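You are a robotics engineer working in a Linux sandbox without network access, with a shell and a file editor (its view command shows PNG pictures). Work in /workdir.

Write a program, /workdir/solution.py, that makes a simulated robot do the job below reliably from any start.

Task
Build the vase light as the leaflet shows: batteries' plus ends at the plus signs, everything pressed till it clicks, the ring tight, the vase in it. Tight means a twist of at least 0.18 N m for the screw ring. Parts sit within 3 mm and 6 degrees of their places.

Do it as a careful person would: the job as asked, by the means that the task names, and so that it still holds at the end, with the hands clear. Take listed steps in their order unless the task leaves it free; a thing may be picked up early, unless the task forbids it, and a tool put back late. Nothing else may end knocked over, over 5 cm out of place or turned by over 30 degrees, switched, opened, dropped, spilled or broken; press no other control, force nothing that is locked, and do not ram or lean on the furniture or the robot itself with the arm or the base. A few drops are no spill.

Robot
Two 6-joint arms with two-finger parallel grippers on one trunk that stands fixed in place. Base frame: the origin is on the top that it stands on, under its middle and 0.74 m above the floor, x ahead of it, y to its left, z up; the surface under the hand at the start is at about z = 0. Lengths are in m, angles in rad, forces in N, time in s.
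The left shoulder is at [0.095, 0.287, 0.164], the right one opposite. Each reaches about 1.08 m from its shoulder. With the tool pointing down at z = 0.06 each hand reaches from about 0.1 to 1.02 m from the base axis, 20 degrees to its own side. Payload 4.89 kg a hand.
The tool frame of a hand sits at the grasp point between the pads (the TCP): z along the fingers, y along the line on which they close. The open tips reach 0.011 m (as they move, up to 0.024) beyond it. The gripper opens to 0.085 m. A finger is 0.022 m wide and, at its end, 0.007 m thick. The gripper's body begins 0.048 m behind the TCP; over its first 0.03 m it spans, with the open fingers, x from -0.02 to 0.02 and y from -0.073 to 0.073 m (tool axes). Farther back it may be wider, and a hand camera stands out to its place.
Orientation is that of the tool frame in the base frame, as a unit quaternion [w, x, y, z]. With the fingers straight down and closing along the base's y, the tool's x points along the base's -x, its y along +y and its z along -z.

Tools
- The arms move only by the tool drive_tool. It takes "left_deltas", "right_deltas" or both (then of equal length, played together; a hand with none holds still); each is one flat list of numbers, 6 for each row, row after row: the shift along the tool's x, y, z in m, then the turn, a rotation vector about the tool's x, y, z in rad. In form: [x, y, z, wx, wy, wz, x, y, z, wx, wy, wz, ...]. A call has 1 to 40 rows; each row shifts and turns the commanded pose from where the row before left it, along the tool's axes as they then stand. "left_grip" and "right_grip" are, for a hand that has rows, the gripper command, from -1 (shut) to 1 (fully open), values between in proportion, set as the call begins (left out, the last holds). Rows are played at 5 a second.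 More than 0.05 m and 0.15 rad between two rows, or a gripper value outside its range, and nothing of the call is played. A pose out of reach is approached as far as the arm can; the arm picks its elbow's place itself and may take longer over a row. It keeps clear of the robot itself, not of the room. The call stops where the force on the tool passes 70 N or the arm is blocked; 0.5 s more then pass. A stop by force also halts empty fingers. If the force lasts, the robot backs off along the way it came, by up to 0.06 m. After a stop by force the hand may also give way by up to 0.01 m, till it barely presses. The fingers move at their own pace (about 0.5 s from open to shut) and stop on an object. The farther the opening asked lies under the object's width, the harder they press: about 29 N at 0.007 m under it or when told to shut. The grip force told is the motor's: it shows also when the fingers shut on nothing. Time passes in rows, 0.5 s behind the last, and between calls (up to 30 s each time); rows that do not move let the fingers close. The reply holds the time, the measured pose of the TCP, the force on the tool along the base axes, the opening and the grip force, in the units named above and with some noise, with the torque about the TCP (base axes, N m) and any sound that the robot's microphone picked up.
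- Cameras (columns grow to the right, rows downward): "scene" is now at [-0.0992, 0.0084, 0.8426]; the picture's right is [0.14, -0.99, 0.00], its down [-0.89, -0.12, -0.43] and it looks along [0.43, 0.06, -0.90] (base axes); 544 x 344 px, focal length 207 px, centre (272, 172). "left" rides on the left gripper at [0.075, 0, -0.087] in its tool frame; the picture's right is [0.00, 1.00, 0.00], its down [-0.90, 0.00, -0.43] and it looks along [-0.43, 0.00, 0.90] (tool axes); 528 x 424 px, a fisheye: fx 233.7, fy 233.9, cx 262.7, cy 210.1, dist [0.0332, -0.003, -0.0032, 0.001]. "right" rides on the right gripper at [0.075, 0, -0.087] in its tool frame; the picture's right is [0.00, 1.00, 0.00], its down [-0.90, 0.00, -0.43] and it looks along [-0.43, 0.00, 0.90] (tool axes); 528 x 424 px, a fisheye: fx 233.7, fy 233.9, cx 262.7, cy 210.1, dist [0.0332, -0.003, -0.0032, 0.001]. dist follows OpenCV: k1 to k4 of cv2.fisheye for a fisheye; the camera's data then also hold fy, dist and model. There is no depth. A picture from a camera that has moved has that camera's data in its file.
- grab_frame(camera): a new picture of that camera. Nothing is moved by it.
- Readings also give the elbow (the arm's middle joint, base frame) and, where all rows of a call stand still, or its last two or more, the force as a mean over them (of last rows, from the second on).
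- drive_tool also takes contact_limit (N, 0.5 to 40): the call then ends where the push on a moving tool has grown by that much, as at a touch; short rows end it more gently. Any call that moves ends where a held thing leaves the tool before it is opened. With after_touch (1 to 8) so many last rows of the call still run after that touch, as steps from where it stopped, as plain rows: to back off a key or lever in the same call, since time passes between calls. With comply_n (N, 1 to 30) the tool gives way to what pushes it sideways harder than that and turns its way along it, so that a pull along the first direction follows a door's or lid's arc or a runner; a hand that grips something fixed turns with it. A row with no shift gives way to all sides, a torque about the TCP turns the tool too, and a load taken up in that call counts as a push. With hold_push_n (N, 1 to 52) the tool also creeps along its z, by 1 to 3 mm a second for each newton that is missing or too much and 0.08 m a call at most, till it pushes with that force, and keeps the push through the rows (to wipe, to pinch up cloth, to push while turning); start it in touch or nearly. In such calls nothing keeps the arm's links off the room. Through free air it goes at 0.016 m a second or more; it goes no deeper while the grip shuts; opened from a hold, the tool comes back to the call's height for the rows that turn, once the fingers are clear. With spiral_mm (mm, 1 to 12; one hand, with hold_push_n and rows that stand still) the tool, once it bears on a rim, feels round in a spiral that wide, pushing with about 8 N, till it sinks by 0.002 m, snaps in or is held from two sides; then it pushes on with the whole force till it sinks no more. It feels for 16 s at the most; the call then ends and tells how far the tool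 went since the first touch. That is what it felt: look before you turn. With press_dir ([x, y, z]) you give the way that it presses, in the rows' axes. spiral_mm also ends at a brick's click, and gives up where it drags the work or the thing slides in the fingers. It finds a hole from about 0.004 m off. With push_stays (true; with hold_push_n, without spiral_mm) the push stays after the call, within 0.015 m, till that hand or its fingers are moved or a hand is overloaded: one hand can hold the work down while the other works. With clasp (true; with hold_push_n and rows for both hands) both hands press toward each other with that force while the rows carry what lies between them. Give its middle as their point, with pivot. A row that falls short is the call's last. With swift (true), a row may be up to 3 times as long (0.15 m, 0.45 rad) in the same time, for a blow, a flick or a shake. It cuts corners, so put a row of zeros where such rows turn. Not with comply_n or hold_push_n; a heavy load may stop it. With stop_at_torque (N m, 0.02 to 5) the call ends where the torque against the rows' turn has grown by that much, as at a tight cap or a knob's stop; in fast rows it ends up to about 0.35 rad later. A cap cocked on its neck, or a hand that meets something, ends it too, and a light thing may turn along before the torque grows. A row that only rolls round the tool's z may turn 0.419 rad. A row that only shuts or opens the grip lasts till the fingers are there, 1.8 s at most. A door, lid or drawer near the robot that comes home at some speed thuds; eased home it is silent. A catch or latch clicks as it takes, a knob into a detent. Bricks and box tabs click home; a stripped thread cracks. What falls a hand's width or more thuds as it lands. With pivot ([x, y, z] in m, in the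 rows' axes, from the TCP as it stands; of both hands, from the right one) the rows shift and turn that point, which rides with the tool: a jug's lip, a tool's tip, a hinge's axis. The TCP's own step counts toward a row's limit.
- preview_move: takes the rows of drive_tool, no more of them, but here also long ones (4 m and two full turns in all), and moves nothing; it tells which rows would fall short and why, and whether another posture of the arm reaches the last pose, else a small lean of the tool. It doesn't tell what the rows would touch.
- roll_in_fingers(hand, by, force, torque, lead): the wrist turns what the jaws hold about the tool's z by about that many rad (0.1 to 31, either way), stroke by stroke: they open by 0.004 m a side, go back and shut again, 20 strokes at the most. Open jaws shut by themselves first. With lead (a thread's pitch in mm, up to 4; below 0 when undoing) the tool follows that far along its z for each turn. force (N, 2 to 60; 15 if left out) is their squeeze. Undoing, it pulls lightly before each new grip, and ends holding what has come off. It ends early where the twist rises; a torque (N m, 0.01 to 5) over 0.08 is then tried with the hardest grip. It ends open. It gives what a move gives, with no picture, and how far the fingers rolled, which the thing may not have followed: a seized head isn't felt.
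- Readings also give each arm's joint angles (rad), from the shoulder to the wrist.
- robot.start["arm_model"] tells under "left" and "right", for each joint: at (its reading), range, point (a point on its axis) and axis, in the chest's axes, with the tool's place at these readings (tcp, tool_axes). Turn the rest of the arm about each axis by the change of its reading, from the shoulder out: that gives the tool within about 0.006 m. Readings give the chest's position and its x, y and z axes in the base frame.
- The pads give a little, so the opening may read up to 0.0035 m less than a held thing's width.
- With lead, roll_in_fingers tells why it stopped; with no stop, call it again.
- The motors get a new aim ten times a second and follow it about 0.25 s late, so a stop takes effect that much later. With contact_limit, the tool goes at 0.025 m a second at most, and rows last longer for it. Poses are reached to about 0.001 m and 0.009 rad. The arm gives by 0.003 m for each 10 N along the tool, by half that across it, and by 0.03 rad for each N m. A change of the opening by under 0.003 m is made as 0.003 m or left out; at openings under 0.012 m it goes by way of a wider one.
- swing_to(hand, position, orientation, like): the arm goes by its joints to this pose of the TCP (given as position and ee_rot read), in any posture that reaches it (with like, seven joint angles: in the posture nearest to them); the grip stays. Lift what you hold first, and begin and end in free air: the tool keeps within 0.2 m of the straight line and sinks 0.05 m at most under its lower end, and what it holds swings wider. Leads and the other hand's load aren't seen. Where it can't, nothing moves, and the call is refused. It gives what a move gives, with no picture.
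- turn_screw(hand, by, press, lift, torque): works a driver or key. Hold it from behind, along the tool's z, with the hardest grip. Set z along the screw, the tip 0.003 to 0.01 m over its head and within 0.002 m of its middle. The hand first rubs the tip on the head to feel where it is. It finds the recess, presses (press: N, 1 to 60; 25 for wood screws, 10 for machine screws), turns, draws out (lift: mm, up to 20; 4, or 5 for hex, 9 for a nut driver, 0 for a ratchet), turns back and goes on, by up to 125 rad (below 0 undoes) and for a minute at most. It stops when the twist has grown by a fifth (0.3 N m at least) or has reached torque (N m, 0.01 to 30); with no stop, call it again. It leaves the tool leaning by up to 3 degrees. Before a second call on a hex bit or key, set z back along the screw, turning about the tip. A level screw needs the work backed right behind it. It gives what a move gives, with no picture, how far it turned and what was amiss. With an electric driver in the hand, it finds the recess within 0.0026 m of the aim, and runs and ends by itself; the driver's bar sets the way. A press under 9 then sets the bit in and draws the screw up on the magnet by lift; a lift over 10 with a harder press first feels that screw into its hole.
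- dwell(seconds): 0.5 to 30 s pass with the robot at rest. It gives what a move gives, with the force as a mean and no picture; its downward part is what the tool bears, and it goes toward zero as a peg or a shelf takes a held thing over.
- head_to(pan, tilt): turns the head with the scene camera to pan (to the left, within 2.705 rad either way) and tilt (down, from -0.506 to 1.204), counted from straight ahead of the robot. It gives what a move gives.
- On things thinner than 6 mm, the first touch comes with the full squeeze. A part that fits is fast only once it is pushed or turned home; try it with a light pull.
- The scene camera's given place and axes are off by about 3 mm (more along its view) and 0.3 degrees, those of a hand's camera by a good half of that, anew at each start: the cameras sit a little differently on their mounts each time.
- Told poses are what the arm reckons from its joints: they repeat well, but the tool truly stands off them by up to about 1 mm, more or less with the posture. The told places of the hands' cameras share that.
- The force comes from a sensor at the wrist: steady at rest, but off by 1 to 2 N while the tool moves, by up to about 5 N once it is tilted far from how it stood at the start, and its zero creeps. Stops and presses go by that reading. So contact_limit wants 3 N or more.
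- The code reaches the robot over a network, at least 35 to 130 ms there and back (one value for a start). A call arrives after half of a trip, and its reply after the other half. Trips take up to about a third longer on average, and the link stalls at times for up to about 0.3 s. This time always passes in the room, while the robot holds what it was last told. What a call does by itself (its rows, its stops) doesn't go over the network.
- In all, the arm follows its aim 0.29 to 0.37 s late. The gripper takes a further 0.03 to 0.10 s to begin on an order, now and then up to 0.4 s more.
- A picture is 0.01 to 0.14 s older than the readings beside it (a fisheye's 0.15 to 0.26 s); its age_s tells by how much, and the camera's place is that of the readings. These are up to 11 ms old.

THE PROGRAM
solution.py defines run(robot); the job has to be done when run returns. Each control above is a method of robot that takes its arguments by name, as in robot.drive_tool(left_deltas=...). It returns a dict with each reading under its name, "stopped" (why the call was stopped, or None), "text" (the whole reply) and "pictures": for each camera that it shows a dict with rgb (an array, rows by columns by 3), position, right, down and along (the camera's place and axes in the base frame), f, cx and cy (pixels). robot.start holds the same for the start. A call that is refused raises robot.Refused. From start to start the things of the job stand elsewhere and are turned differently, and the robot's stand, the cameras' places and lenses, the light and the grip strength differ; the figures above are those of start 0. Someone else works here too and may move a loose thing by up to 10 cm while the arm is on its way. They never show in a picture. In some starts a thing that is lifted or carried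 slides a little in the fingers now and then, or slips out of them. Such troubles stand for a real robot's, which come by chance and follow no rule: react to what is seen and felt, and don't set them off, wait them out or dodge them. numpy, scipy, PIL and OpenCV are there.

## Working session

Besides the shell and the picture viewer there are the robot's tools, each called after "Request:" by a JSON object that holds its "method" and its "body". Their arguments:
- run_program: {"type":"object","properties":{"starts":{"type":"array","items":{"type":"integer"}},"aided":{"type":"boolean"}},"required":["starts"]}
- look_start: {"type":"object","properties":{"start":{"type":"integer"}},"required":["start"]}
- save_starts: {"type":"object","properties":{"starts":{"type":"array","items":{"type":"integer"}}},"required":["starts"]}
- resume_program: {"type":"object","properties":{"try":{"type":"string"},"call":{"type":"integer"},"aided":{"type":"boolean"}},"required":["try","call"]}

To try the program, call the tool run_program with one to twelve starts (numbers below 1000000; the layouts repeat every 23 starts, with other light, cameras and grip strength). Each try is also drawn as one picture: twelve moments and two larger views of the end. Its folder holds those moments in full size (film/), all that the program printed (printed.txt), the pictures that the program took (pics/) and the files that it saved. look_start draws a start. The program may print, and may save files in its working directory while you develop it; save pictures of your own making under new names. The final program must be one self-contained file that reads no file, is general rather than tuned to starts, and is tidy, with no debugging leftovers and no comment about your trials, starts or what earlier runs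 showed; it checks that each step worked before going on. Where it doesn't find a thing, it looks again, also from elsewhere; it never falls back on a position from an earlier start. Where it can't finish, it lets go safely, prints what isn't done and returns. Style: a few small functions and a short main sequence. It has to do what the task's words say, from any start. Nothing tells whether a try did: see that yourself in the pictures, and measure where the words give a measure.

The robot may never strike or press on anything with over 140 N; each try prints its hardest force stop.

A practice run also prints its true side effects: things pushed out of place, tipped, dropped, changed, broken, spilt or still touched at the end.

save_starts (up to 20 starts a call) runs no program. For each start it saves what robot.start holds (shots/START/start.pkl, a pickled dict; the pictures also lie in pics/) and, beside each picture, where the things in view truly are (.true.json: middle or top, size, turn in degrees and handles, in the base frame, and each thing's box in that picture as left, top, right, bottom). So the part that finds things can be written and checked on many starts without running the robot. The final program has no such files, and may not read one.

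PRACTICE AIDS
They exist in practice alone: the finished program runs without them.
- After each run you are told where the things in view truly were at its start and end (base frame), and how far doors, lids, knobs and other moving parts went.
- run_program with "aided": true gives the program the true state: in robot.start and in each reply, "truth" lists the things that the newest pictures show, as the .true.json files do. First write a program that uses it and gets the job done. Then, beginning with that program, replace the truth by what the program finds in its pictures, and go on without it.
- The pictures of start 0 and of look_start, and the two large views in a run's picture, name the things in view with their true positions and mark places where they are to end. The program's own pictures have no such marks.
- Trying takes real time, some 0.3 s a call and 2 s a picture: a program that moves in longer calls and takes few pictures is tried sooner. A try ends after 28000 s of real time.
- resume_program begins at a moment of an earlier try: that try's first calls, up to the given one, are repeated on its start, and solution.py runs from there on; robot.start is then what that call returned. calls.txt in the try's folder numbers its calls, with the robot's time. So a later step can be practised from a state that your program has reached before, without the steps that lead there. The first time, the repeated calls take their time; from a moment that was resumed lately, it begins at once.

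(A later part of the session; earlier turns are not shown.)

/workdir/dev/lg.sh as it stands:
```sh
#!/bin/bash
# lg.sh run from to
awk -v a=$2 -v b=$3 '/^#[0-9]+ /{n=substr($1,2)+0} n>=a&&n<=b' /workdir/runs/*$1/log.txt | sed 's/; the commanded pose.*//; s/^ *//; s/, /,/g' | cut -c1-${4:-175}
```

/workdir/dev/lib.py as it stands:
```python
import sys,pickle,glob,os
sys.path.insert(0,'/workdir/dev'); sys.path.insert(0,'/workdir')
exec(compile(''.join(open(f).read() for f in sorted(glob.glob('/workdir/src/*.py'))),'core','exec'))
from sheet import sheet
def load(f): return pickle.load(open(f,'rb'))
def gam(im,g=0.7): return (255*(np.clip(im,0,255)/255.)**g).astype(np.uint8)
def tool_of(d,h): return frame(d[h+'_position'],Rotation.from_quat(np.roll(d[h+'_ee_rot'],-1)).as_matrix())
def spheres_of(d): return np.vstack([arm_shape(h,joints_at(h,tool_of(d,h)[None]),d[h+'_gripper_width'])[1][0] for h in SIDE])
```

Request:
{"method": "run_program", "body": {"starts": [325,328,331,334,338,341,343,346], "aided": true}}

```text
start 325: the program ran to its end; ended at 60 s after 44 calls; force stops 0; side effects: none; picture: runs/052_start325/film.png
truly, at the start (base frame, m): walnut plinth middle [0.5, 0.378, 0.021], turned 144.0 degrees; diffuser cap middle [0.405, 0.142, 0.008], turned 142.0 degrees; orange bud vase middle [0.213, 0.16, 0.058], turned 147.0 degrees; battery middle [0.581, 0.548, 0.015], turned -116.0 degrees; battery middle [0.562, 0.508, 0.015], turned -116.0 degrees; battery cover middle [0.32, 0.469, 0.01], turned 126.0 degrees; lamp puck middle [0.313, 0.256, 0.012], turned 126.0 degrees; screw ring middle [0.116, 0.076, 0.016], turned 75.0 degrees; dimmer knob middle [0.404, 0.559, 0.009], turned -18.0 degrees; leaflet middle [0.484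, -0.04, 0.133], turned -146.0 degrees; cell holder middle [0.572, 0.529, 0.006], turned -116.0 degrees
truly, at the end (base frame, m): walnut plinth middle [0.5, 0.378, 0.021], turned 144.0 degrees; diffuser cap middle [0.405, 0.142, 0.008], turned 142.0 degrees; orange bud vase middle [0.213, 0.16, 0.058], turned 147.0 degrees; battery middle [0.581, 0.548, 0.015], turned -116.0 degrees; battery middle [0.585, 0.41, 0.007], turned 22.0 degrees; battery cover middle [0.32, 0.469, 0.01], turned 126.0 degrees; lamp puck middle [0.313, 0.256, 0.012], turned 126.0 degrees; screw ring middle [0.116, 0.076, 0.016], turned 75.0 degrees; dimmer knob middle [0.404, 0.559, 0.009], turned -18.0 degrees; cell holder middle [0.572, 0.529, 0.006], turned -116.0 degrees; leaflet middle [0.484, -0.04, 0.133], turned -146.0 degrees
first battery: the first battery is not in the fingers
first battery: no hand gets at the first battery
first battery: no hand gets at the first battery
first battery: no hand gets at the first battery
first battery: no hand gets at the first battery
first battery: no hand gets at the first battery
first battery: no hand gets at the first battery
first battery: no hand gets at the first battery
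first battery: no hand gets at the first battery
first battery: no hand gets at the first battery
first battery: no hand gets at the first battery
first battery: no hand gets at the first battery
Not in place: first battery, second battery, battery cover, lamp puck, diffuser cap, screw ring, dimmer knob, vase
cpu 9.1

start 328: the program ran to its end; ended at 936 s after 502 calls; force stops 0; side effects: none; picture: runs/052_start328/film.png
truly, at the start (base frame, m): walnut plinth middle [0.23, 0.377, 0.021], turned -138.0 degrees; diffuser cap middle [0.058, 0.299, 0.008], turned 121.0 degrees; orange bud vase middle [0.212, 0.018, 0.058], turned -68.0 degrees; battery middle [0.308, 0.66, 0.015], turned -75.0 degrees; battery middle [0.319, 0.617, 0.015], turned -75.0 degrees; battery cover middle [0.112, 0.628, 0.01], turned 14.0 degrees; lamp puck middle [0.244, 0.195, 0.012], turned -107.0 degrees; screw ring middle [0.086, 0.145, 0.016], turned 63.0 degrees; dimmer knob middle [0.171, 0.772, 0.009], turned -83.0 degrees; lantern roof middle [0.41, -0.27, 0.028], turned -90.0 degrees; cell holder middle [0.313, 0.64, 0.006], turned -75.0 degrees; corner post middle [0.285, -0.265, 0.054], turned -90.0 degrees; corner post middle [0.285, -0.315, 0.054], turned -90.0 degrees; corner post middle [0.285, -0.215, 0.054], turned -90.0 degrees; corner post middle [0.285, -0.165, 0.054], turned -90.0 degrees
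truly, at the end (base frame, m): walnut plinth middle [0.257, 0.367, 0.021], turned -126.0 degrees; orange bud vase middle [0.229, 0.31, 0.118], turned 114.0 degrees; battery cover middle [0.298, 0.402, 0.037], turned 54.0 degrees; screw ring middle [0.23, 0.31, 0.052], turned -148.0 degrees; dimmer knob middle [0.221, 0.378, 0.039], turned -80.0 degrees
DROP:  battery cover [0.28 0.6  0.21]
battery cover: the battery cover is not in the fingers
form: cover ->0 0.91 tilt 18 z7 true 17 off 2
form: cover ->0 0.95 tilt 17 z8 true 17 off 0
form: cover ->0 0.96 tilt 0 z-0 true 0 off 1
battery cover: the left hand can't get over the place of the battery cover
form: cover ->0 0.95 tilt 0 z-0 true 0 off 1
form: cover ->0 0.94 tilt 0 z-0 true 0 off 1
DROP:  lamp puck [0.25 0.27 0.21]
lamp puck: the lamp puck is not in the fingers
lamp puck: the lamp puck has fallen over
form: puck 2->2 0.96 yaw 0 z0 true 180 off 0
form: puck 1->1 0.76 yaw -4 z0 true 90 off 2
form: puck 0->0 0.95 yaw 0 z0 true 0 off 0
DROP:  diffuser cap [0.06 0.27 0.1 ]
diffuser cap: the diffuser cap is not in the fingers
form: cap 0->0 0.93 yaw 0 z0 true 0 off 1
form: cap 0->0 0.96 yaw -0 z-0 true 0 off 1
DROP:  vase [0.21 0.02 0.18]
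vase: the vase is not in the fingers
vase: the vase has fallen over
cpu 70.0

start 331: the program ran to its end; ended at 643 s after 349 calls; force stops 0; side effects: none; picture: runs/052_start331/film.png
truly, at the start (base frame, m): walnut plinth middle [0.36, 0.372, 0.021], turned 112.0 degrees; diffuser cap middle [0.263, 0.148, 0.008], turned -89.0 degrees; orange bud vase middle [0.107, 0.117, 0.058], turned 28.0 degrees; battery middle [0.562, 0.536, 0.015], turned -112.0 degrees; battery middle [0.546, 0.496, 0.015], turned -112.0 degrees; battery cover middle [0.291, 0.622, 0.01], turned -86.0 degrees; lamp puck middle [0.135, 0.264, 0.012], turned -41.0 degrees; screw ring middle [0.026, 0.252, 0.016], turned 161.0 degrees; dimmer knob middle [0.494, 0.424, 0.009], turned -66.0 degrees; leaflet middle [0.503, -0.033, 0.133], turned -140.0 degrees; cell holder middle [0.554, 0.517, 0.006], turned -112.0 degrees
truly, at the end (base frame, m): walnut plinth middle [0.36, 0.372, 0.021], turned 112.0 degrees; diffuser cap middle [0.326, 0.424, 0.05], turned -21.0 degrees; orange bud vase middle [0.325, 0.425, 0.118], turned 140.0 degrees; battery cover middle [0.369, 0.319, 0.037], turned -67.0 degrees; screw ring middle [0.326, 0.424, 0.052], turned -76.0 degrees; dimmer knob middle [0.389, 0.396, 0.039], turned -7.0 degrees; leaflet middle [0.503, -0.033, 0.133], turned -140.0 degrees; cell holder middle [0.554, 0.517, 0.006], turned -112.0 degrees
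DROP:  battery cover [0.36 0.45 0.21]
battery cover: the battery cover is not in the fingers
form: cover ->0 0.93 tilt 16 z32 true 15 off 2
form: cover ->0 0.92 tilt 14 z32 true 15 off 2
form: cover ->0 0.96 tilt 0 z-0 true 0 off 1
DROP:  screw ring [0.03 0.25 0.1 ]
screw ring: the screw ring is not in the fingers
form: ring 0->0 0.85 yaw 0 z0 true 0 off 2
form: ring 0->0 0.60 yaw -0 z0 true 0 off 1
DROP:  dimmer knob [0.37 0.43 0.14]
dimmer knob: the dimmer knob is not in the fingers
dimmer knob: the dimmer knob has fallen over
form: knob 1->0 0.82 yaw 0 z29 true 0 off 0
form: knob 0->0 0.76 yaw 0 z30 true 0 off 1
dimmer knob: the fingers don't get down beside the dimmer knob
form: knob 0->0 0.75 yaw 0 z30 true 0 off 1
dimmer knob: the fingers don't get down beside the dimmer knob
form: knob 0->0 0.76 yaw 0 z31 true 0 off 1
form: knob 0->0 0.92 yaw 0 z-0 true 0 off 1
cpu 37.2

start 334: the program ran to its end; ended at 507 s after 303 calls; force stops 0; side effects: none; picture: runs/052_start334/film.png
truly, at the start (base frame, m): walnut plinth middle [0.23, -0.274, 0.021], turned -4.0 degrees; diffuser cap middle [0.287, -0.483, 0.008], turned 149.0 degrees; orange bud vase middle [0.411, -0.393, 0.058], turned 126.0 degrees; battery middle [0.069, 0.192, 0.015], turned -37.0 degrees; battery middle [0.104, 0.165, 0.015], turned -37.0 degrees; battery cover middle [0.163, -0.047, 0.01], turned -120.0 degrees; lamp puck middle [0.452, -0.241, 0.012], turned 20.0 degrees; screw ring middle [0.441, -0.484, 0.016], turned 127.0 degrees; leaflet middle [0.538, -0.012, 0.133], turned -38.0 degrees; dome nut middle [0.543, -0.603, 0.009], turned -45.0 degrees; dome nut middle [0.582, -0.641, 0.009], turned -45.0 degrees
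truly, at the end (base frame, m): walnut plinth middle [0.231, -0.262, 0.021], turned -15.0 degrees; diffuser cap middle [0.294, -0.267, 0.05], turned -174.0 degrees; orange bud vase middle [0.294, -0.267, 0.118], turned 156.0 degrees; battery cover middle [0.184, -0.237, 0.037], turned 165.0 degrees; screw ring middle [0.294, -0.267, 0.052], turned -168.0 degrees; dimmer knob middle [0.233, -0.3, 0.039], turned 178.0 degrees; leaflet middle [0.538, -0.012, 0.133], turned -38.0 degrees
DROP:  battery cover [ 0.16 -0.05  0.11]
battery cover: the battery cover is not in the fingers
form: cover ->0 0.96 tilt 0 z-0 true 0 off 1
DROP:  diffuser cap [ 0.33 -0.54  0.17]
diffuser cap: the diffuser cap is not in the fingers
form: cap 0->0 0.96 yaw 0 z0 true 0 off 1
DROP:  dimmer knob [ 0.08 -0.17  0.14]
dimmer knob: the dimmer knob is not in the fingers
dimmer knob: the dimmer knob has fallen over
form: knob 1->0 0.86 yaw 0 z0 true 0 off 0
form: knob 0->0 0.88 yaw 0 z0 true 0 off 0
cpu 19.5

start 338: the program ran to its end; ended at 432 s after 260 calls; force stops 0; side effects: none; picture: runs/052_start338/film.png
truly, at the start (base frame, m): walnut plinth middle [0.306, 0.203, 0.021], turned -179.0 degrees; diffuser cap middle [0.311, 0.421, 0.008], turned -87.0 degrees; orange bud vase middle [0.158, 0.015, 0.058], turned 137.0 degrees; battery middle [0.597, 0.551, 0.015], turned -119.0 degrees; battery middle [0.576, 0.513, 0.015], turned -119.0 degrees; battery cover middle [0.503, 0.624, 0.01], turned 74.0 degrees; lamp puck middle [0.114, 0.124, 0.012], turned -139.0 degrees; screw ring middle [-0.015, 0.247, 0.016], turned 74.0 degrees; dimmer knob middle [0.436, 0.281, 0.009], turned -169.0 degrees; leaflet middle [0.516, 0.007, 0.133], turned -127.0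 degrees; cell holder middle [0.587, 0.533, 0.006], turned -119.0 degrees
truly, at the end (base frame, m): walnut plinth middle [0.306, 0.202, 0.021], turned -180.0 degrees; diffuser cap middle [0.243, 0.189, 0.049], turned -10.0 degrees; orange bud vase middle [0.244, 0.19, 0.118], turned 151.0 degrees; battery cover middle [0.358, 0.19, 0.037], turned 0.0 degrees; lamp puck middle [0.244, 0.189, 0.041], turned -96.0 degrees; screw ring middle [0.244, 0.189, 0.052], turned -91.0 degrees; dimmer knob middle [0.294, 0.238, 0.039], turned 149.0 degrees; leaflet middle [0.516, 0.007, 0.133], turned -127.0 degrees
DROP:  lamp puck [0.11 0.12 0.15]
lamp puck: the lamp puck is not in the fingers
form: puck 0->0 0.86 yaw 0 z0 true 0 off 0
DROP:  screw ring [-0.01  0.25  0.18]
screw ring: the screw ring is not in the fingers
form: ring 0->0 0.82 yaw 0 z0 true 0 off 0
cpu 16.5

start 341: the program ran to its end; ended at 964 s after 509 calls; force stops 0; side effects: none; picture: runs/052_start341/film.png
truly, at the start (base frame, m): walnut plinth middle [0.208, 0.08, 0.021], turned 113.0 degrees; diffuser cap middle [0.239, -0.114, 0.008], turned 129.0 degrees; orange bud vase middle [0.42, -0.279, 0.058], turned 139.0 degrees; battery middle [0.467, 0.266, 0.015], turned -101.0 degrees; battery middle [0.459, 0.223, 0.015], turned -101.0 degrees; battery cover middle [0.273, 0.355, 0.01], turned 169.0 degrees; lamp puck middle [0.314, -0.152, 0.012], turned -64.0 degrees; screw ring middle [0.273, -0.344, 0.016], turned -76.0 degrees; dimmer knob middle [0.173, 0.267, 0.009], turned 1.0 degrees; leaflet middle [0.623, -0.159, 0.133], turned -88.0 degrees; cell holder middle [0.463, 0.246, 0.006], turned -101.0 degrees
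truly, at the end (base frame, m): walnut plinth middle [0.206, 0.08, 0.021], turned 113.0 degrees; diffuser cap middle [0.171, 0.132, 0.049], turned 17.0 degrees; orange bud vase middle [0.171, 0.132, 0.118], turned -92.0 degrees; battery cover middle [0.215, 0.027, 0.037], turned 112.0 degrees; screw ring middle [0.171, 0.132, 0.052], turned 43.0 degrees; dimmer knob middle [0.235, 0.105, 0.039], turned -53.0 degrees; cell holder middle [0.463, 0.246, 0.006], turned -101.0 degrees
DROP:  second battery [0.4  0.15 0.19]
second battery: the second battery is not in the fingers
DROP:  lamp puck [0.2  0.16 0.15]
lamp puck: the lamp puck is not in the fingers
lamp puck: the lamp puck has fallen over
form: puck 1->1 0.77 yaw -3 z30 true 90 off 1
form: puck 1->1 0.78 yaw -1 z0 true 90 off 1
not seen lamp puck
lamp puck: the lamp puck has fallen over
form: puck 2->2 0.85 yaw 0 z0 true 180 off 0
form: puck 1->1 0.74 yaw 1 z-0 true 90 off 2
form: puck 0->0 0.82 yaw -0 z0 true 0 off 1
DROP:  diffuser cap [0.22 0.03 0.21]
diffuser cap: the diffuser cap is not in the fingers
form: cap 0->2 0.74 yaw 0 z0 true 180 off 0
diffuser cap: the diffuser cap has fallen over
form: cap 2->2 0.76 yaw 0 z0 true 180 off 0
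form: cap 1->1 0.83 yaw -1 z-0 true 90 off 1
form: cap 0->0 0.96 yaw -0 z-0 true 0 off 0
DROP:  screw ring [0.25 0.   0.3 ]
screw ring: the screw ring is not in the fingers
form: ring 0->2 0.48 yaw 0 z0 true 180 off 0
screw ring: the screw ring has fallen over
form: ring 2->2 0.49 yaw 0 z0 true 180 off 0
form: ring 1->1 0.91 yaw -3 z-0 true 90 off 0
form: ring 1->1 0.88 yaw -1 z-0 true 90 off 0
form: ring 1->1 0.93 yaw 0 z-0 true 90 off 1
form: ring 0->0 0.75 yaw -0 z0 true 0 off 0
DROP:  dimmer knob [0.18 0.25 0.18]
dimmer knob: the dimmer knob is not in the fingers
dimmer knob: the dimmer knob has fallen over
form: knob 1->0 0.94 yaw 0 z0 true 0 off 1
form: knob 0->0 0.93 yaw 0 z0 true 0 off 1
cpu 42.5

start 343: the program ran to its end; ended at 915 s after 493 calls; force stops 0; side effects: none; picture: runs/052_start343/film.png
truly, at the start (base frame, m): walnut plinth middle [0.343, 0.579, 0.021], turned 46.0 degrees; diffuser cap middle [0.308, 0.068, 0.008], turned 81.0 degrees; orange bud vase middle [0.273, 0.3, 0.058], turned -77.0 degrees; battery middle [0.237, 0.775, 0.015], turned -87.0 degrees; battery middle [0.239, 0.731, 0.015], turned -87.0 degrees; battery cover middle [0.345, 0.891, 0.01], turned -117.0 degrees; lamp puck middle [0.248, 0.411, 0.012], turned -176.0 degrees; screw ring middle [0.085, 0.281, 0.016], turned 2.0 degrees; dimmer knob middle [0.142, 0.739, 0.009], turned 91.0 degrees; corner post middle [0.285, -0.065, 0.054], turned -90.0 degrees; corner post middle [0.285, -0.115, 0.054], turned -90.0 degrees; corner post middle [0.285, -0.165, 0.054], turned -90.0 degrees; cell holder middle [0.238, 0.754, 0.006], turned -87.0 degrees; dome nut middle [0.208, -0.06, 0.009], turned -90.0 degrees; post holder middle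 [0.285, -0.14, 0.012], turned -90.0 degrees; lantern roof middle [0.41, -0.17, 0.028], turned -90.0 degrees
truly, at the end (base frame, m): walnut plinth middle [0.322, 0.591, 0.021], turned 65.0 degrees; diffuser cap middle [0.338, 0.653, 0.05], turned -154.0 degrees; orange bud vase middle [0.337, 0.652, 0.118], turned -11.0 degrees; battery cover middle [0.289, 0.549, 0.037], turned -114.0 degrees; screw ring middle [0.337, 0.653, 0.052], turned 50.0 degrees; dimmer knob middle [0.36, 0.587, 0.039], turned -97.0 degrees; cell holder middle [0.238, 0.754, 0.006], turned -87.0 degrees; lantern roof middle [0.41, -0.17, 0.028], turned -90.0 degrees; corner post middle [0.285, -0.065, 0.054], turned -90.0 degrees; corner post middle [0.285, -0.115, 0.054], turned -90.0 degrees; corner post middle [0.285, -0.165, 0.054], turned -90.0 degrees; corner post middle [0.285, -0.215, 0.054], turned -90.0 degrees; post holder middle [0.285, -0.14, 0.012], turned -90.0 degrees
DROP:  battery cover [0.41 0.62 0.21]
battery cover: the battery cover is not in the fingers
battery cover: the battery cover has fallen over
battery cover: no hand gets at the battery cover
form: cover ->0 0.68 tilt 21 z32 true 0 off 31
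form: cover ->0 0.60 tilt 22 z12 true 0 off 13
battery cover: the battery cover is not in the fingers
form: cover ->0 0.85 tilt 0 z-0 true 0 off 1
DROP:  lamp puck [0.33 0.4  0.11]
lamp puck: the lamp puck is not in the fingers
form: puck 0->0 0.95 yaw 0 z0 true 0 off 1
form: puck 0->0 0.69 yaw -0 z0 true 0 off 1
DROP:  diffuser cap [0.26 0.01 0.14]
diffuser cap: the diffuser cap is not in the fingers
form: cap 0->0 0.96 yaw 0 z0 true 0 off 1
DROP:  screw ring [0.18 0.15 0.18]
screw ring: the screw ring is not in the fingers
form: ring 0->2 0.53 yaw 0 z0 true 180 off 1
screw ring: the screw ring has fallen over
form: ring 2->2 0.51 yaw 0 z0 true 180 off 1
form: ring 1->1 0.92 yaw 0 z0 true 90 off 0
form: ring 1->1 0.81 yaw 0 z-0 true 90 off 1
form: ring 0->0 0.77 yaw -0 z-0 true 0 off 1
DROP:  dimmer knob [0.3  0.63 0.2 ]
dimmer knob: the dimmer knob is not in the fingers
dimmer knob: the dimmer knob has fallen over
form: knob 2->2 0.89 yaw 0 z0 true 180 off 1
form: knob 2->2 0.65 yaw 0 z0 true 180 off 1
form: knob 1->1 0.84 yaw -0 z0 true 90 off 1
form: knob 0->0 0.93 yaw -0 z0 true 0 off 1
cpu 57.4

start 346: the program ran to its end; ended at 484 s after 227 calls; force stops 0; side effects: none; picture: runs/052_start346/film.png
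truly, at the start (base frame, m): walnut plinth middle [0.231, -0.169, 0.021], turned -40.0 degrees; diffuser cap middle [0.407, -0.24, 0.008], turned -170.0 degrees; orange bud vase middle [0.47, -0.402, 0.058], turned -171.0 degrees; battery middle [0.047, 0.104, 0.015], turned -54.0 degrees; battery middle [0.073, 0.069, 0.015], turned -54.0 degrees; battery cover middle [0.044, -0.232, 0.01], turned -5.0 degrees; lamp puck middle [0.379, -0.161, 0.012], turned -82.0 degrees; screw ring middle [0.277, -0.471, 0.016], turned -165.0 degrees; dimmer knob middle [0.189, 0.034, 0.009], turned 0.0 degrees; leaflet middle [0.505, 0.012, 0.133], turned -37.0 degrees; corner post middle [0.601, -0.552, 0.054], turned -45.0 degrees; corner post middle [0.636, -0.587, 0.054], turned -45.0 degrees; dome nut middle [0.543, -0.603, 0.009], turned -45.0 degrees; corner post middle [0.672, -0.622, 0.054], turned -45.0 degrees; dome nut middle [0.582, -0.641, 0.009], turned -45.0 degrees; post holder middle [0.654, -0.605, 0.012], turned -45.0 degrees
truly, at the end (base frame, m): walnut plinth middle [0.231, -0.169, 0.021], turned -40.0 degrees; diffuser cap middle [0.407, -0.24, 0.008], turned -170.0 degrees; orange bud vase middle [0.47, -0.402, 0.058], turned -171.0 degrees; battery middle [0.169, 0.111, 0.007], turned 144.0 degrees; battery middle [0.005, 0.055, 0.007], turned 68.0 degrees; battery cover middle [0.044, -0.232, 0.01], turned -5.0 degrees; lamp puck middle [0.379, -0.161, 0.012], turned -82.0 degrees; screw ring middle [0.277, -0.471, 0.016], turned -165.0 degrees; dimmer knob middle [0.189, 0.034, 0.009], turned 0.0 degrees; leaflet middle [0.505, 0.012, 0.133], turned -37.0 degrees; corner post middle [0.601, -0.552, 0.054], turned -45.0 degrees; dome nut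 middle [0.543, -0.603, 0.009], turned -45.0 degrees; corner post middle [0.636, -0.587, 0.054], turned -45.0 degrees; dome nut middle [0.582, -0.641, 0.009], turned -45.0 degrees; corner post middle [0.672, -0.622, 0.054], turned -45.0 degrees
first battery: the first battery is not in the fingers
first battery: the first battery is not seen
first battery: the first battery is not seen
first battery: the first battery is not seen
first battery: no hand gets at the first battery
first battery: the first battery is not seen
first battery: the first battery is not seen
first battery: the first battery is not seen
first battery: the first battery is not seen
first battery: the first battery is not in the fingers
first battery: the left hand did not arrive
first battery: the first battery is not seen
Not in place: first battery, second battery, battery cover, lamp puck, diffuser cap, screw ring, dimmer knob, vase
cpu 46.1
```

```bash
cd /workdir; bash dev/lg.sh 052_start325 14 44 200; cd dev; python3 pv.py 052_start325 $(ls ../runs/052_start325/p*.pkl | tail -3 | sed 's/.*p0*\([0-9]*\).pkl/\1/')
```

```text
#14 t25 l move<home_in<come_over n4 [0.5625,0.5074,0.08] F [-0.1,0.2,0.3] w 0.0273 0.1
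#15 t27 l move<settle<grasp n3 [0.5625,0.507,0.0692] F [-0.5,0.4,0.7] w 0.0273 0.0
#16 t28 l move<settle<grasp n3 [0.5617,0.5081,0.0694] F [0.3,0.2,0.5] w 0.0273 0.1
#17 t29 l move<settle<grasp n3 [0.5625,0.5073,0.0693] F [-0.1,0.3,0.8] w 0.0273 0.1
#18 t32 l feel<lower<grasp n12 [0.5624,0.507,0.0358] F [0.2,0.3,0.6] w 0.0273 0.1
#19 t33 l grasp<take<fetch n1 [0.5623,0.507,0.0357] F [0.1,0.2,0.6] w 0.014 23.3
#20 t35 l move<lift<fetch n6 [0.5623,0.507,0.1853] F [0.4,0.5,-0.4] w 0.014 22.6
#21 t37 l travel<home_in<over_seat n16 [0.5706,0.4559,0.1871] F [-0.2,0.6,0.6] w 0.0 16.6 heard: thud stopped in row 6 (left hand): the held thing left the tool
first battery: the first battery is not in the fingers
#22 t38 l rise<back_off n3 [0.5705,0.4558,0.2003] F [-0.2,0.3,0.2] w 0.0 16.7
#23 t40 l travel<look_at<search n5 [0.5506,0.4904,0.3003] F [0.3,0.4,-0.3] w 0.0848 0.1
#24 pic left first battery ['look_at','search']
seen pli(0.5 -0.7 -0.5d) bat(1.6 0.1 -1.6d) kno(1.7 2.3) cov(-0.0 -3.1 180.0d) puc(3.7 -1.5) cap(4.8 -1.0) bat+NEW[0.584 0.411 0.   ](1.0 0.6 -1.0d)
first battery: no hand gets at the first battery
#25 t42 l travel<look_at<search n4 [0.5643,0.445,0.2996] F [-0.4,0.4,0.4] w 0.0848 0.0
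#26 pic left first battery ['look_at','search']
seen pli(0.1 -1.0 -0.6d) bat(2.4 0.0 -1.6d) kno(2.4 2.5) cov(-0.8 -3.3 -180.0d) puc(3.0 -2.2) cap(4.3 -1.3) bat+NEW[0.585 0.411 0.   ](0.6 -0.1 -1.7d)
first battery: no hand gets at the first battery
#27 t44 l travel<look_at<search n3 [0.5651,0.4456,0.2993] F [-0.1,0.3,0.4] w 0.0848 0.0
#28 pic left first battery ['look_at','search']
seen pli(0.0 -1.1 -0.5d) bat(2.4 0.0 -1.8d) kno(2.3 2.5) cov(-0.8 -3.4 -179.9d) puc(3.2 -2.3) cap(4.4 -1.6) bat+NEW[0.585 0.411 0.   ](0.7 -0.1 -1.8d)
first battery: no hand gets at the first battery
#29 t46 l travel<look_at<search n3 [0.5651,0.4456,0.2994] F [-0.2,0.3,0.5] w 0.0848 0.0
#30 pic left first battery ['look_at','search']
seen pli(0.4 -0.8 -0.6d) bat(2.3 0.2 -1.7d) kno(1.8 2.9) cov(-0.4 -3.1 -180.0d) puc(3.3 -1.9) cap(4.7 -0.9) bat+NEW[0.585 0.411 0.   ](0.7 0.1 -2.1d)
first battery: no hand gets at the first battery
#31 t48 l travel<look_at<search n3 [0.565,0.4456,0.2993] F [-0.1,0.5,0.2] w 0.0848 0.1
#32 pic left first battery ['look_at','search']
seen pli(0.5 -0.9 -0.5d) bat(2.1 0.1 -1.7d) kno(1.8 2.9) cov(-0.3 -3.2 179.8d) puc(3.3 -1.8) cap(4.8 -1.0) bat+NEW[0.585 0.411 0.   ](0.8 0.1 -1.8d)
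first battery: no hand gets at the first battery
#33 t50 l travel<look_at<search n3 [0.5651,0.4456,0.2994] F [0.1,0.5,0.2] w 0.0848 0.0
#34 pic left first battery ['look_at','search']
seen pli(0.5 -0.9 -0.5d) bat(2.2 0.2 -1.7d) kno(1.8 2.7) cov(-0.3 -3.0 -179.9d) puc(3.3 -1.9) cap(4.6 -1.0) bat+NEW[0.585 0.411 0.   ](0.7 -0.0 -1.9d)
first battery: no hand gets at the first battery
#35 t52 l travel<look_at<search n4 [0.5649,0.4453,0.36] F [0.4,0.2,0.0] w 0.0848 0.0
#36 pic left first battery ['look_at','search']
seen pli(0.4 -2.0 -0.5d) bat(2.6 1.3 -1.4d) kno(2.9 3.7) cov(0.2 -4.1 179.6d) puc(3.4 -3.0) cap(4.7 -2.3) bat+NEW[0.585 0.412 0.   ](1.5 -0.7 -0.9d)
first battery: no hand gets at the first battery
#37 t54 l travel<look_at<search n4 [0.5653,0.4465,0.2995] F [-0.2,0.5,0.5] w 0.0848 0.0
#38 pic left first battery ['look_at','search']
seen pli(0.1 -0.8 -0.6d) bat(2.5 0.2 -1.5d) kno(2.3 2.5) cov(-0.5 -3.4 179.6d) puc(3.5 -2.0) cap(4.5 -1.0) bat+NEW[0.585 0.411 0.   ](0.8 0.1 -1.5d)
first battery: no hand gets at the first battery
#39 t56 l travel<look_at<search n3 [0.5649,0.4451,0.2995] F [0.4,0.4,0.6] w 0.0848 0.1
#40 pic left first battery ['look_at','search']
seen pli(0.4 -0.9 -0.6d) bat(2.3 0.0 -1.5d) kno(2.0 2.5) cov(-0.2 -2.8 -179.1d) puc(3.4 -1.9) cap(4.7 -1.3) bat+NEW[0.585 0.411 0.   ](0.8 0.2 -1.8d)
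first battery: no hand gets at the first battery
#41 t58 l travel<look_at<search n3 [0.5649,0.4451,0.2995] F [-0.1,0.5,0.3] w 0.0848 0.1
#42 pic left first battery ['look_at','search']
seen pli(0.4 -0.9 -0.5d) bat(2.5 0.0 -1.8d) kno(1.8 2.6) cov(-0.4 -2.9 -179.5d) puc(3.3 -1.8) cap(4.5 -1.2) bat+NEW[0.585 0.411 0.   ](0.7 0.1 -2.0d)
first battery: no hand gets at the first battery
#43 t60 l travel<look_at<search n3 [0.5649,0.4451,0.2995] F [-0.1,0.4,0.5] w 0.0848 0.0
#44 pic left first battery ['look_at','search']
seen pli(0.3 -0.9 -0.5d) bat(2.4 -0.0 -1.7d) kno(1.9 2.7) cov(-0.3 -2.9 -179.6d) puc(3.4 -1.7) cap(4.6 -1.2) bat+NEW[0.585 0.411 0.   ](0.6 0.1 -2.0d)
first battery: no hand gets at the first battery
Not in place: first battery,second battery,battery cover,lamp puck,diffuser cap,screw ring,dimmer knob,vase
cpu 9.1
40 ['pli v1.00 s0.81 l0.90', 'bat v1.00 s0.85 l0.85', 'kno v1.00 s0.62 l0.93', 'cov v0.46 s0.84 l0.84', 'puc v1.00 s0.75 l0.83', 'cap v1.00 s0.89 l0.89'] ['plinth', 'battery', 'knob', 'puck', 'cap']
42 ['pli v1.00 s0.82 l0.91', 'bat v1.00 s0.84 l0.84', 'kno v1.00 s0.62 l0.93', 'cov v0.46 s0.84 l0.84', 'puc v1.00 s0.75 l0.83', 'cap v1.00 s0.90 l0.90'] ['plinth', 'battery', 'knob', 'puck', 'cap']
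44 ['pli v1.00 s0.81 l0.91', 'bat v1.00 s0.84 l0.84', 'kno v1.00 s0.62 l0.92', 'cov v0.46 s0.84 l0.84', 'puc v1.00 s0.75 l0.83', 'cap v1.00 s0.89 l0.89'] ['plinth', 'battery', 'knob', 'puck', 'cap']
```

View /tmp/a.png

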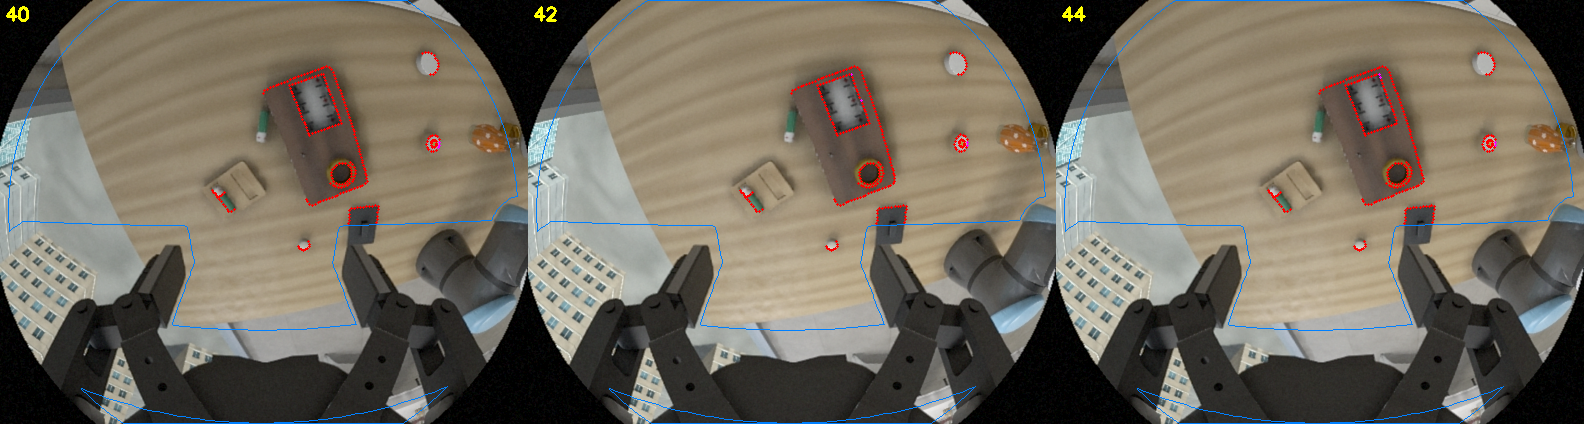

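```bash
cd /workdir; diff src_v5/g_job.py src/g_job.py; cat dev/data.py | head -40; cat dev/fake.py | head -80
```

```text
10,13c10,13
< def grips(part, lean=0.0, across=False):
<     """Poses of the TCP in the part's frame; across also gives those over the handle's length."""
<     count = 24 if part.handle[0] == part.handle[1] else 4 if across else 2
<     return pose(*part.grip_at) @ spins(count) @ pose(z=-0.016, pitch=lean) @ pose(z=0.016) @ TOOL_DOWN
---
> def grips(part, lean=0.0, yaw=0.0):
>     """Poses of the TCP in the part's frame; with a yaw of a quarter turn, the fingers span the handle's length."""
>     count = 24 if part.handle[0] == part.handle[1] else 2
>     return pose(*part.grip_at, yaw) @ spins(count) @ pose(z=-0.016, pitch=lean) @ pose(z=0.016) @ TOOL_DOWN
18c18
<     return arm.rate(approach(place @ tools), blocks, max(part.opening_for(tool) for tool in tools), least=least)
---
>     return arm.rate(approach(place @ tools), blocks, part.opening_for(tools[0]), least=least)
54a55,65
> def is_in_bay(part, place):
>     return part.kind == "battery" and place[2, 3] > ON_PLINTH
> 
> 
> def bay_yaw(room, place):
>     """The yaw of a grip in the bay: mostly from end to end, if the battery lies so that the fingers fit."""
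>     bay = room.places[PLINTH] @ pose(*BAY), BAY_SIZE, 0.0
>     fits = all(is_over(place @ pose(x, y), bay) for x in (-0.035, 0.035) for y in (-0.011, 0.011))
>     return np.pi / 2 * (fits and RANDOM.random() < 0.7)
> 
> 
56,59c67,71
<     """The arm and the most upright grip that can take the part from this place, if need be with the pads' edges."""
<     for aside, lean in product((0, 0.008), (0, 0.2, 0.35, 0.5)):
<         tools = np.concatenate([grips(part, a * lean, across=True) @ pose(b * aside) for a in (-1, 1) for b in (-1, 1)])
<         plan = best_grip(arms, part, place, tools[[part.width_in(tool) < 0.07 for tool in tools]])
---
>     """The arm and the most upright grip that can take the part, if need be with the pads' edges; or None."""
>     yaws = [bay_yaw(arms[0].room, place)] if is_in_bay(part, place) else [0, np.pi / 2]
>     for aside, lean, yaw in product((0, 0.008), (0, 0.2, 0.35, 0.5), yaws):
>         tools = np.concatenate([grips(part, a * lean, yaw) @ pose(b * aside) for a in (-1, 1) for b in (-1, 1)])
>         plan = part.width_in(tools[0]) < 0.07 and best_grip(arms, part, place, tools)
62c74
<     raise Trouble(f"no hand gets at the {part.name}")
---
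>     return None
132,133c144,148
<     room, place, perched = arm.room, arm.room.places[part], arm.room.is_perched(part)
<     goal = place @ grip
---
>     room, place = arm.room, arm.room.places[part]
>     if is_in_bay(part, place):      # there is little room beside it, so each try takes it at another point
>         grip = grip @ pose(RANDOM.uniform(-0.2, 0.2) * norm(grip[:2, 0] * part.handle))
>         arm.drive(opening=part.width_in(grip) + 0.006, rest=1)
>     goal, uneven = place @ grip, room.is_perched(part) or place[2, 3] > ON_PLINTH
135,137c150,151
<     touched = arm.lower(goal, goal[:3, 2])
<     allowed = 0.012 if perched else 0.006 if place[2, 3] > ON_PLINTH else 0.003
<     if step_between(arm.tool, goal)[2] > allowed + 0.013 * norm(goal[:2, 2]):
---
>     touched = arm.lower(backed(goal, -0.012 * uneven), goal[:3, 2])
>     if step_between(arm.tool, goal)[2] > (0.012 if uneven else 0.003) + 0.013 * norm(goal[:2, 2]):
142,143c156,158
<     if perched and touched:
<         arm.drive([backed(arm.aim, 0.002)])
---
>     if uneven and touched:
>         arm.drive([backed(arm.aim, 0.04 * arm.opening)])    # the fingers reach farther as they shut
>         grip = backed(grip, max(step_between(arm.tool, goal)[2], 0))
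145c160
<     arm.opening = max(arm.read("gripper_width"), 0.012) if perched else part.width_in(grip)
---
>     arm.opening = max(arm.read("gripper_width"), 0.012) if uneven else part.width_in(grip)
148c163
<     room.snags.clear()
---
>     room.snags, room.jammed = [], None
166a182,194
> def lift(arm):
>     """Lifts the load. What lies on the plinth is first tried with a light pull, and let go if it is fast."""
>     part, start = arm.load, arm.aim
>     if arm.taken_from[2, 3] > ON_PLINTH:
>         arm.drive([pose(z=0.008) @ start], rest=3)
>         if arm.read("contact_force")[2] < -4:
>             arm.drive([start], rest=2)
>             release(arm, HOVER)
>             arm.room.lost(part, start)
>             raise Trouble(f"the plinth comes up with the {part.name}")
>     arm.move(backed(start, HOVER))
> 
> 
191a220,236
> def reach_for(arms, part):
>     """An arm and a grip for the part. If there is none, what stands next to it is moved and it is looked for anew."""
>     room = arms[0].room
>     place = room.places[part]
>     plan = any_grip(arms, part, place)
>     if plan:
>         return plan
>     plans = [(any_grip(arms, other, near), other) for other, near in room.places.items()
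>              if other not in (part, PLINTH) and apart(near, place) < 0.09]
>     for (arm, grip), other in [plan for plan in plans if plan[0]][:1]:
>         if take(arm, other, grip):
>             lift(arm)
>             set_down(arm, free_spot(arm))
>     room.lost(part, place)
>     raise Trouble(f"no hand gets at the {part.name}")
> 
> 
201c246
<     arm, grip = any_grip(arms, part, places[part])
---
>     arm, grip = reach_for(arms, part)
210c255
<     arm.move(backed(arm.aim, HOVER))
---
>     lift(arm)
226c271
<         arm, grip = plan or any_grip(arms, part, place)
---
>         arm, grip = plan or reach_for(arms, part)
228c273
<             arm.move(backed(arm.aim, HOVER))
---
>             lift(arm)
357c402,404
<     return arm.clicked or touched and abs(high) < 0.002
---
>     is_home = arm.clicked or touched and abs(high) < 0.002
>     arm.room.jammed = None if is_home else part
>     return is_home
368c415
<     if not room.is_in_seat(part):
---
>     if not room.is_in_seat(part) or part == room.jammed:
371c418
<         arm, grip = direct_grip(arms, part, place, room.places[PLINTH]) or any_grip(arms, part, place)
---
>         arm, grip = direct_grip(arms, part, place, room.places[PLINTH]) or reach_for(arms, part)
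from lib import *
np.set_printoptions(precision=2,suppress=True,linewidth=170)
INDEX=load('/workdir/dev/index.pkl')
PARTS={f.name+'~'*f.tipped:f for p in SURE for f in p.forms}; PARTS['toppled-vase']=VASE.forms[1]
def true_pose(t):
    k=t['name'].split()[-1]; yaw=np.radians(t['yaw'])+(np.pi/2 if k=='battery' else 0)
    return pose(*t['centre'][:2],t['centre'][2]-0.007 if k=='battery' else max(0,t['foot_top_z'][0]),yaw)
def truths(d,kind): return [true_pose(t) for t in d['truth'] if t['name'].split()[-1]==kind and 'holder' not in t['name']]
def finger_screens(tool,width):
    return [transformed(tool,slab(0.025,0.15,0,-0.05,0.024,at=(0,s*(width/2+0.0745)))) for s in (-1,1)]+[transformed(tool,slab(0.044,0.2,0,-0.06,-0.047))]
def screens_of(d):
    out=[]
    for h,a in d['arms'].items():
        T=tool_of(d['pose'],h); S=arm_shape(h,joints_at(h,T[None]),a['opening'],PARTS.get(a['load']))[1][0]
        if h==d['camera']: S=S[:HAND.start]; out+=finger_screens(T,d['pose'][h+'_gripper_width'])
        out+=[s[:3]+BALL*(s[3]+.004) for s in S]
    return out
NOMINAL=frame([.075,0,-.0866],Rotation.from_matrix(np.array([[0,1,0],[-.9026,0,-.4305],[-.4305,0,.9026]]).T).as_matrix())
def pic_of(d,mount=None): return Picture(d['pic'],told_camera(d['pic']) if d['camera']=='scene' else tool_of(d['pose'],d['camera'])@(NOMINAL if mount is None else mount),screens_of(d))
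def crop(P,solids,size=70,scale=3,extra=None):
    c=P.pixels(np.vstack(solids)).mean(0); o=c-size/2
    M=np.array([[scale,0,-o[0]*scale],[0,scale,-o[1]*scale]])
    im=cv2.warpAffine(gam(P.shot['rgb'],.75)[:,:,::-1],M,(int(size*scale),)*2,flags=cv2.INTER_CUBIC)
    if extra!='plain':
      for r in P.match_edges([solids],pose(),2):
        q=(P.pixels(r[None,:3])[0]-o)*scale; cv2.circle(im,tuple(np.int32(q.round())),1,(0,0,255) if r[7]>2 else (255,0,255),-1)
    return im

def bary(V,Q):
    """each Q as a blend of two of the vertices V"""
    W=np.zeros((len(Q),len(V)))
    for k,q in enumerate(Q):
        D=V-q; n=norm(D,axis=1); i=n.argmin()
        if n[i]<1e-7: W[k,i]=1; continue
        c=D@D[i]/n/n[i]+n*1e-4; j=c.argmin()
        if c[j]>-0.999:
            U=D/n[:,None]; C=U@U.T; i,j=np.unravel_index(C.argmin(),C.shape)
        W[k,i]=n[j]/(n[i]+n[j]); W[k,j]=n[i]/(n[i]+n[j])
    return W
MOUNTS=load('/workdir/dev/fm_hull.pkl')
from lib import *
import lib,time,io,contextlib
from layouts import layout
exec(open('/workdir/dev/aided.py').read(),lib.__dict__)
class Fake:
    class Refused(Exception): pass
    def __init__(s,k):
        s.start=load(f'shots/{k}/start.pkl'); s.truth=[dict(t) for t in layout(k%23)]; s.T={h:tool_of(s.start,h) for h in SIDE}; s.w={h:.085 for h in SIDE}; s.t=0; s.held={}; s.n=0; s.pics=0; s.log=[]
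        if not any(t['name']=='dimmer knob' for t in s.truth): s.truth.append(dict(name='dimmer knob',centre=[.45,.35,.009],yaw=0,foot_top_z=[0,.017]))
    def reply(s,stopped=None,text=''):
        r=dict(stopped=stopped,text=text,t=s.t)
        for h in SIDE:
            r[h+'_position']=s.T[h][:3,3]; r[h+'_ee_rot']=np.roll(Rotation.from_matrix(s.T[h][:3,:3]).as_quat(),1); r[h+'_gripper_width']=s.w[h]; r[h+'_grasp_force']=0; r[h+'_moment']=[0,0,.4]; r[h+'_contact_force']=[0,0,0]
        return r
    def grab_frame(s,camera): s.pics+=1; return dict(pictures={camera:s.start['pictures']['scene']})
    def drive_tool(s,**kw):
        h='left' if 'left_deltas' in kw else 'right'; rows=np.reshape(kw[h+'_deltas'],(-1,6)); assert len(rows)<=40; s.n+=1; s.t+=len(rows)*.2+.6
        assert norm(rows[:,:3],axis=1).max()<=.05 and (norm(rows[:,3:],axis=1).max()<=.15 or (abs(rows[:,3:5]).max()<1e-6 and abs(rows[:,5]).max()<.419)),rows
        if h+'_grip' in kw:
            w=(kw[h+'_grip']+1)*.0425; s.w[h]=w
            if w==0:
                t=min([t for t in s.truth if t['name'].split()[-1] in [p.kind for p in STEPS+[PLINTH]]],key=lambda t:norm(lib.true_pose(t)[:2,3]+(lib.true_pose(t)[:2,:2]@COLLAR if 'plinth' in t['name'] else 0)-s.T[h][:2,3])+(.002 if t['foot_top_z'][0]>.02 and 'ring' not in t['name'] or 'plinth' in t['name'] else 0))
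                p=[p for p in STEPS+[PLINTH] if p.kind==t['name'].split()[-1]][0]; s.w[h]=p.handle[1]; s.held[h]=(t,inv(s.T[h])@lib.true_pose(t),p)
                if abs(s.held[h][1][1,0])>.7: s.w[h]=p.handle[0]
                if not s.log or p.kind=='battery' or s.log[-1]!=h[0]+':'+p.kind[:3]: s.log.append(h[0]+':'+p.kind[:3]+('' if s.T[h][2,2]<-.99 else '/%.1f'%np.arccos(-s.T[h][2,2])))
            else: s.held.pop(h,None)
        stop=None; text='snap'
        for r in rows:
            N=stepped(s.T[h],r)
            if 'contact_limit' in kw and h in s.held:
                t,rel,p=s.held[h]; P=N@rel; pl=[lib.true_pose(t) for t in s.truth if 'plinth' in t['name']][0]
                if P[2,3]<(p.seat[2] if p.seat and apart(P,pl)<.09 else 0)-.0005: stop='force'; text+=" on the row's line"; break
            if 'stop_at_torque' in kw:
                s.ring=getattr(s,'ring',0)+r[5]
                if s.ring>12.55: stop='torque'; break
            s.T[h]=N
        if h in s.held:
            t,rel,p=s.held[h]; P=s.T[h]@rel
            if p==PLINTH: s.log.append('(%.2f,%.0f)'%(apart(P,lib.true_pose(t)),np.degrees(step_between(P,lib.true_pose(t))[5])))
            t['centre']=[*P[:2,3],P[2,3]+.007]; t['foot_top_z']=[P[2,3],0]; t['yaw']=np.degrees(np.arctan2(P[1,0],P[0,0]))-(90 if p.kind=='battery' else 0)
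        return s.reply(stop,text)
def mb(self,picture):
    l=transformed(inv(self.table),TABLE_GRID); self.bare=(l[...,0]<0)&(l[...,0]>-.85)&(l[...,1]<0)
    for h in SIDE: self.bare&=norm(TABLE_GRID[...,:2]-shoulder_of(h)[:2],axis=2)>.09
lib.Room.map_bare_table=mb
for k in (map(int,sys.argv[1:]) if len(sys.argv)>1 else range(23)):
    f=Fake(k); t=time.time(); out=io.StringIO()
    with contextlib.redirect_stdout(out): lib.run(f)
    print(k,'cpu %.0f'%(time.time()-t),'t %.0f'%f.t,'calls',f.n,'pics',f.pics,*f.log,[l for l in out.getvalue().split('\n') if ':' in l],flush=True)
```

```bash
cd /workdir; bash dev/lg.sh 052_start346 14 260 190 | grep -vE "look_at|^seen [^+]*$" | head -120
```

```text
#14 t24 l feel<lower<grasp n12 [0.0726,0.0687,0.0369] F [-0.3,-0.1,-0.2] w 0.0267 0.0
#15 t25 l grasp<take<fetch n1 [0.0726,0.0687,0.0368] F [-0.2,0.0,0.2] w 0.014 41.8
#16 t27 l move<lift<fetch n6 [0.0731,0.0695,0.1863] F [0.0,-0.4,-0.3] w 0.0 33.5 stopped in row 5 (left hand): the held thing left the tool
first battery: the first battery is not in the fingers
#17 t28 l rise<back_off n3 [0.0732,0.0694,0.2002] F [0.1,0.0,-0.3] w 0.0 33.3
first battery: the first battery is not seen
first battery: the first battery is not seen
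first battery: the first battery is not seen
seen pli(1.3 -0.3 -0.4d) bat(0.3 -2.1 -0.1d) puc(1.3 -0.3) kno(0.8 -1.3) cap(0.4 1.3) bat+NEW[0.015 0.055 0.   ](-2.3 0.3 179.1d)
#87 t182 l travel<home_in<come_over n8 [0.0787,0.1273,0.1866] F [0.1,0.1,-0.5] w 0.0267 0.0
#88 pic left second battery ['home_in','come_over','take']
#89 t184 l move<home_in<come_over n5 [0.0782,0.1289,0.0817] F [0.3,0.1,-0.1] w 0.0267 0.0
#90 pic left second battery ['home_in','come_over','take']
#91 t186 l move<home_in<come_over n4 [0.0448,0.1056,0.0815] F [0.1,0.3,-0.1] w 0.0267 0.1
#92 t188 l move<settle<grasp n3 [0.0449,0.1055,0.0707] F [0.1,0.2,0.0] w 0.0267 0.0
#93 t189 l move<settle<grasp n3 [0.0464,0.1058,0.0705] F [0.0,0.2,-0.9] w 0.0267 0.0
#94 t192 l feel<lower<grasp n12 [0.0467,0.1057,0.0371] F [-0.3,0.1,-0.2] w 0.0267 0.1
#95 t194 l grasp<take<reach_for n1 [0.0466,0.1057,0.0371] F [-0.2,0.3,0.0] w 0.014 42.0
#96 t196 l move<lift<reach_for n6 [0.0463,0.1062,0.1873] F [0.1,0.2,-1.0] w 0.014 41.9
#97 t201 l travel<set_down<reach_for n24 [0.1686,0.1099,0.1787] F [-0.2,0.5,-0.8] w 0.014 41.9
#98 t203 l move<set_down<reach_for n5 [0.169,0.1105,0.0625] F [0.0,0.3,-0.4] w 0.014 41.9
#99 t206 l feel<lower<set_down n16 [0.1694,0.1099,0.029] F [0.0,-0.4,1.0] w 0.014 41.3 stopped in row 14 (left hand): the force on the tool changed by as much as was asked
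#100 t208 l feel<lower<set_down n5 [0.1694,0.1099,0.029] F [-0.1,-0.2,0.8] w 0.014 41.6 stopped in row 3 (left hand): the force on the tool changed by as much as was asked
#101 t209 l release<set_down<reach_for n1 [0.1694,0.1099,0.029] F [0.1,-0.4,-0.3] w 0.0197 0.0
#102 t211 l move<release<set_down n6 [0.1684,0.1104,0.1789] F [0.1,0.2,-0.9] w 0.0197 0.1
first battery: no hand gets at the first battery
#103 t212 l rise<back_off n3 [0.1692,0.1102,0.2004] F [0.1,-0.2,-0.9] w 0.0197 0.1
first battery: the first battery is not seen
first battery: the first battery is not seen
first battery: the first battery is not seen
first battery: the first battery is not seen
seen pli(1.1 -0.4 -0.5d) puc(1.1 -0.2) kno(0.8 -1.0) cap(0.0 1.8) bat(0.3 0.9 0.3d) bat+NEW[0.014 0.056 0.   ](-1.9 0.0 -179.6d)
#196 t420 l travel<home_in<come_over n24 [0.0307,0.0773,0.1794] F [1.8,0.0,-0.9] w 0.0632 0.0
#197 pic left first battery ['home_in','come_over','take']
#198 t422 l move<home_in<come_over n5 [0.0286,0.0792,0.0664] F [0.8,-0.1,-1.1] w 0.0632 0.0
#199 pic left first battery ['home_in','come_over','take']
#200 t424 l move<home_in<come_over n3 [0.0296,0.0808,0.0664] F [1.8,-0.1,-0.6] w 0.0632 0.0
#201 t425 l move<settle<grasp n3 [0.0272,0.0774,0.0566] F [1.6,0.2,-0.9] w 0.0632 0.1
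#202 t428 l feel<lower<grasp n12 [0.0219,0.0691,0.03] F [1.4,0.4,0.7] w 0.0632 0.7 stopped in row 12 (left hand): the force on the tool changed by as much as was asked
#203 t429 l feel<lower<grasp n3 [0.0219,0.0688,0.0298] F [1.4,1.4,1.7] w 0.0637 0.7 stopped in row 3 (left hand): the force on the tool changed by as much as was asked
#204 t431 l grasp<take<fetch n1 [0.0229,0.0673,0.0361] F [1.7,-3.5,19.5] w 0.0 32.1
first battery: the first battery is not in the fingers
#205 t432 l rise<back_off n7 [0.0219,0.0701,0.0503] F [0.8,0.0,-1.3] w 0.0 34.0 left hand out of reach,approached as far as the arm can: row 1 (row 1: the arm would meet the robot's body; sh
first battery: the left hand did not arrive
#207 t436 l rise<back_off n6 [0.021,0.0698,0.2001] F [1.2,0.1,-0.9] w 0.0853 0.1
first battery: the first battery is not seen
Not in place: first battery,second battery,battery cover,lamp puck,diffuser cap,screw ring,dimmer knob,vase
cpu 46.1
```

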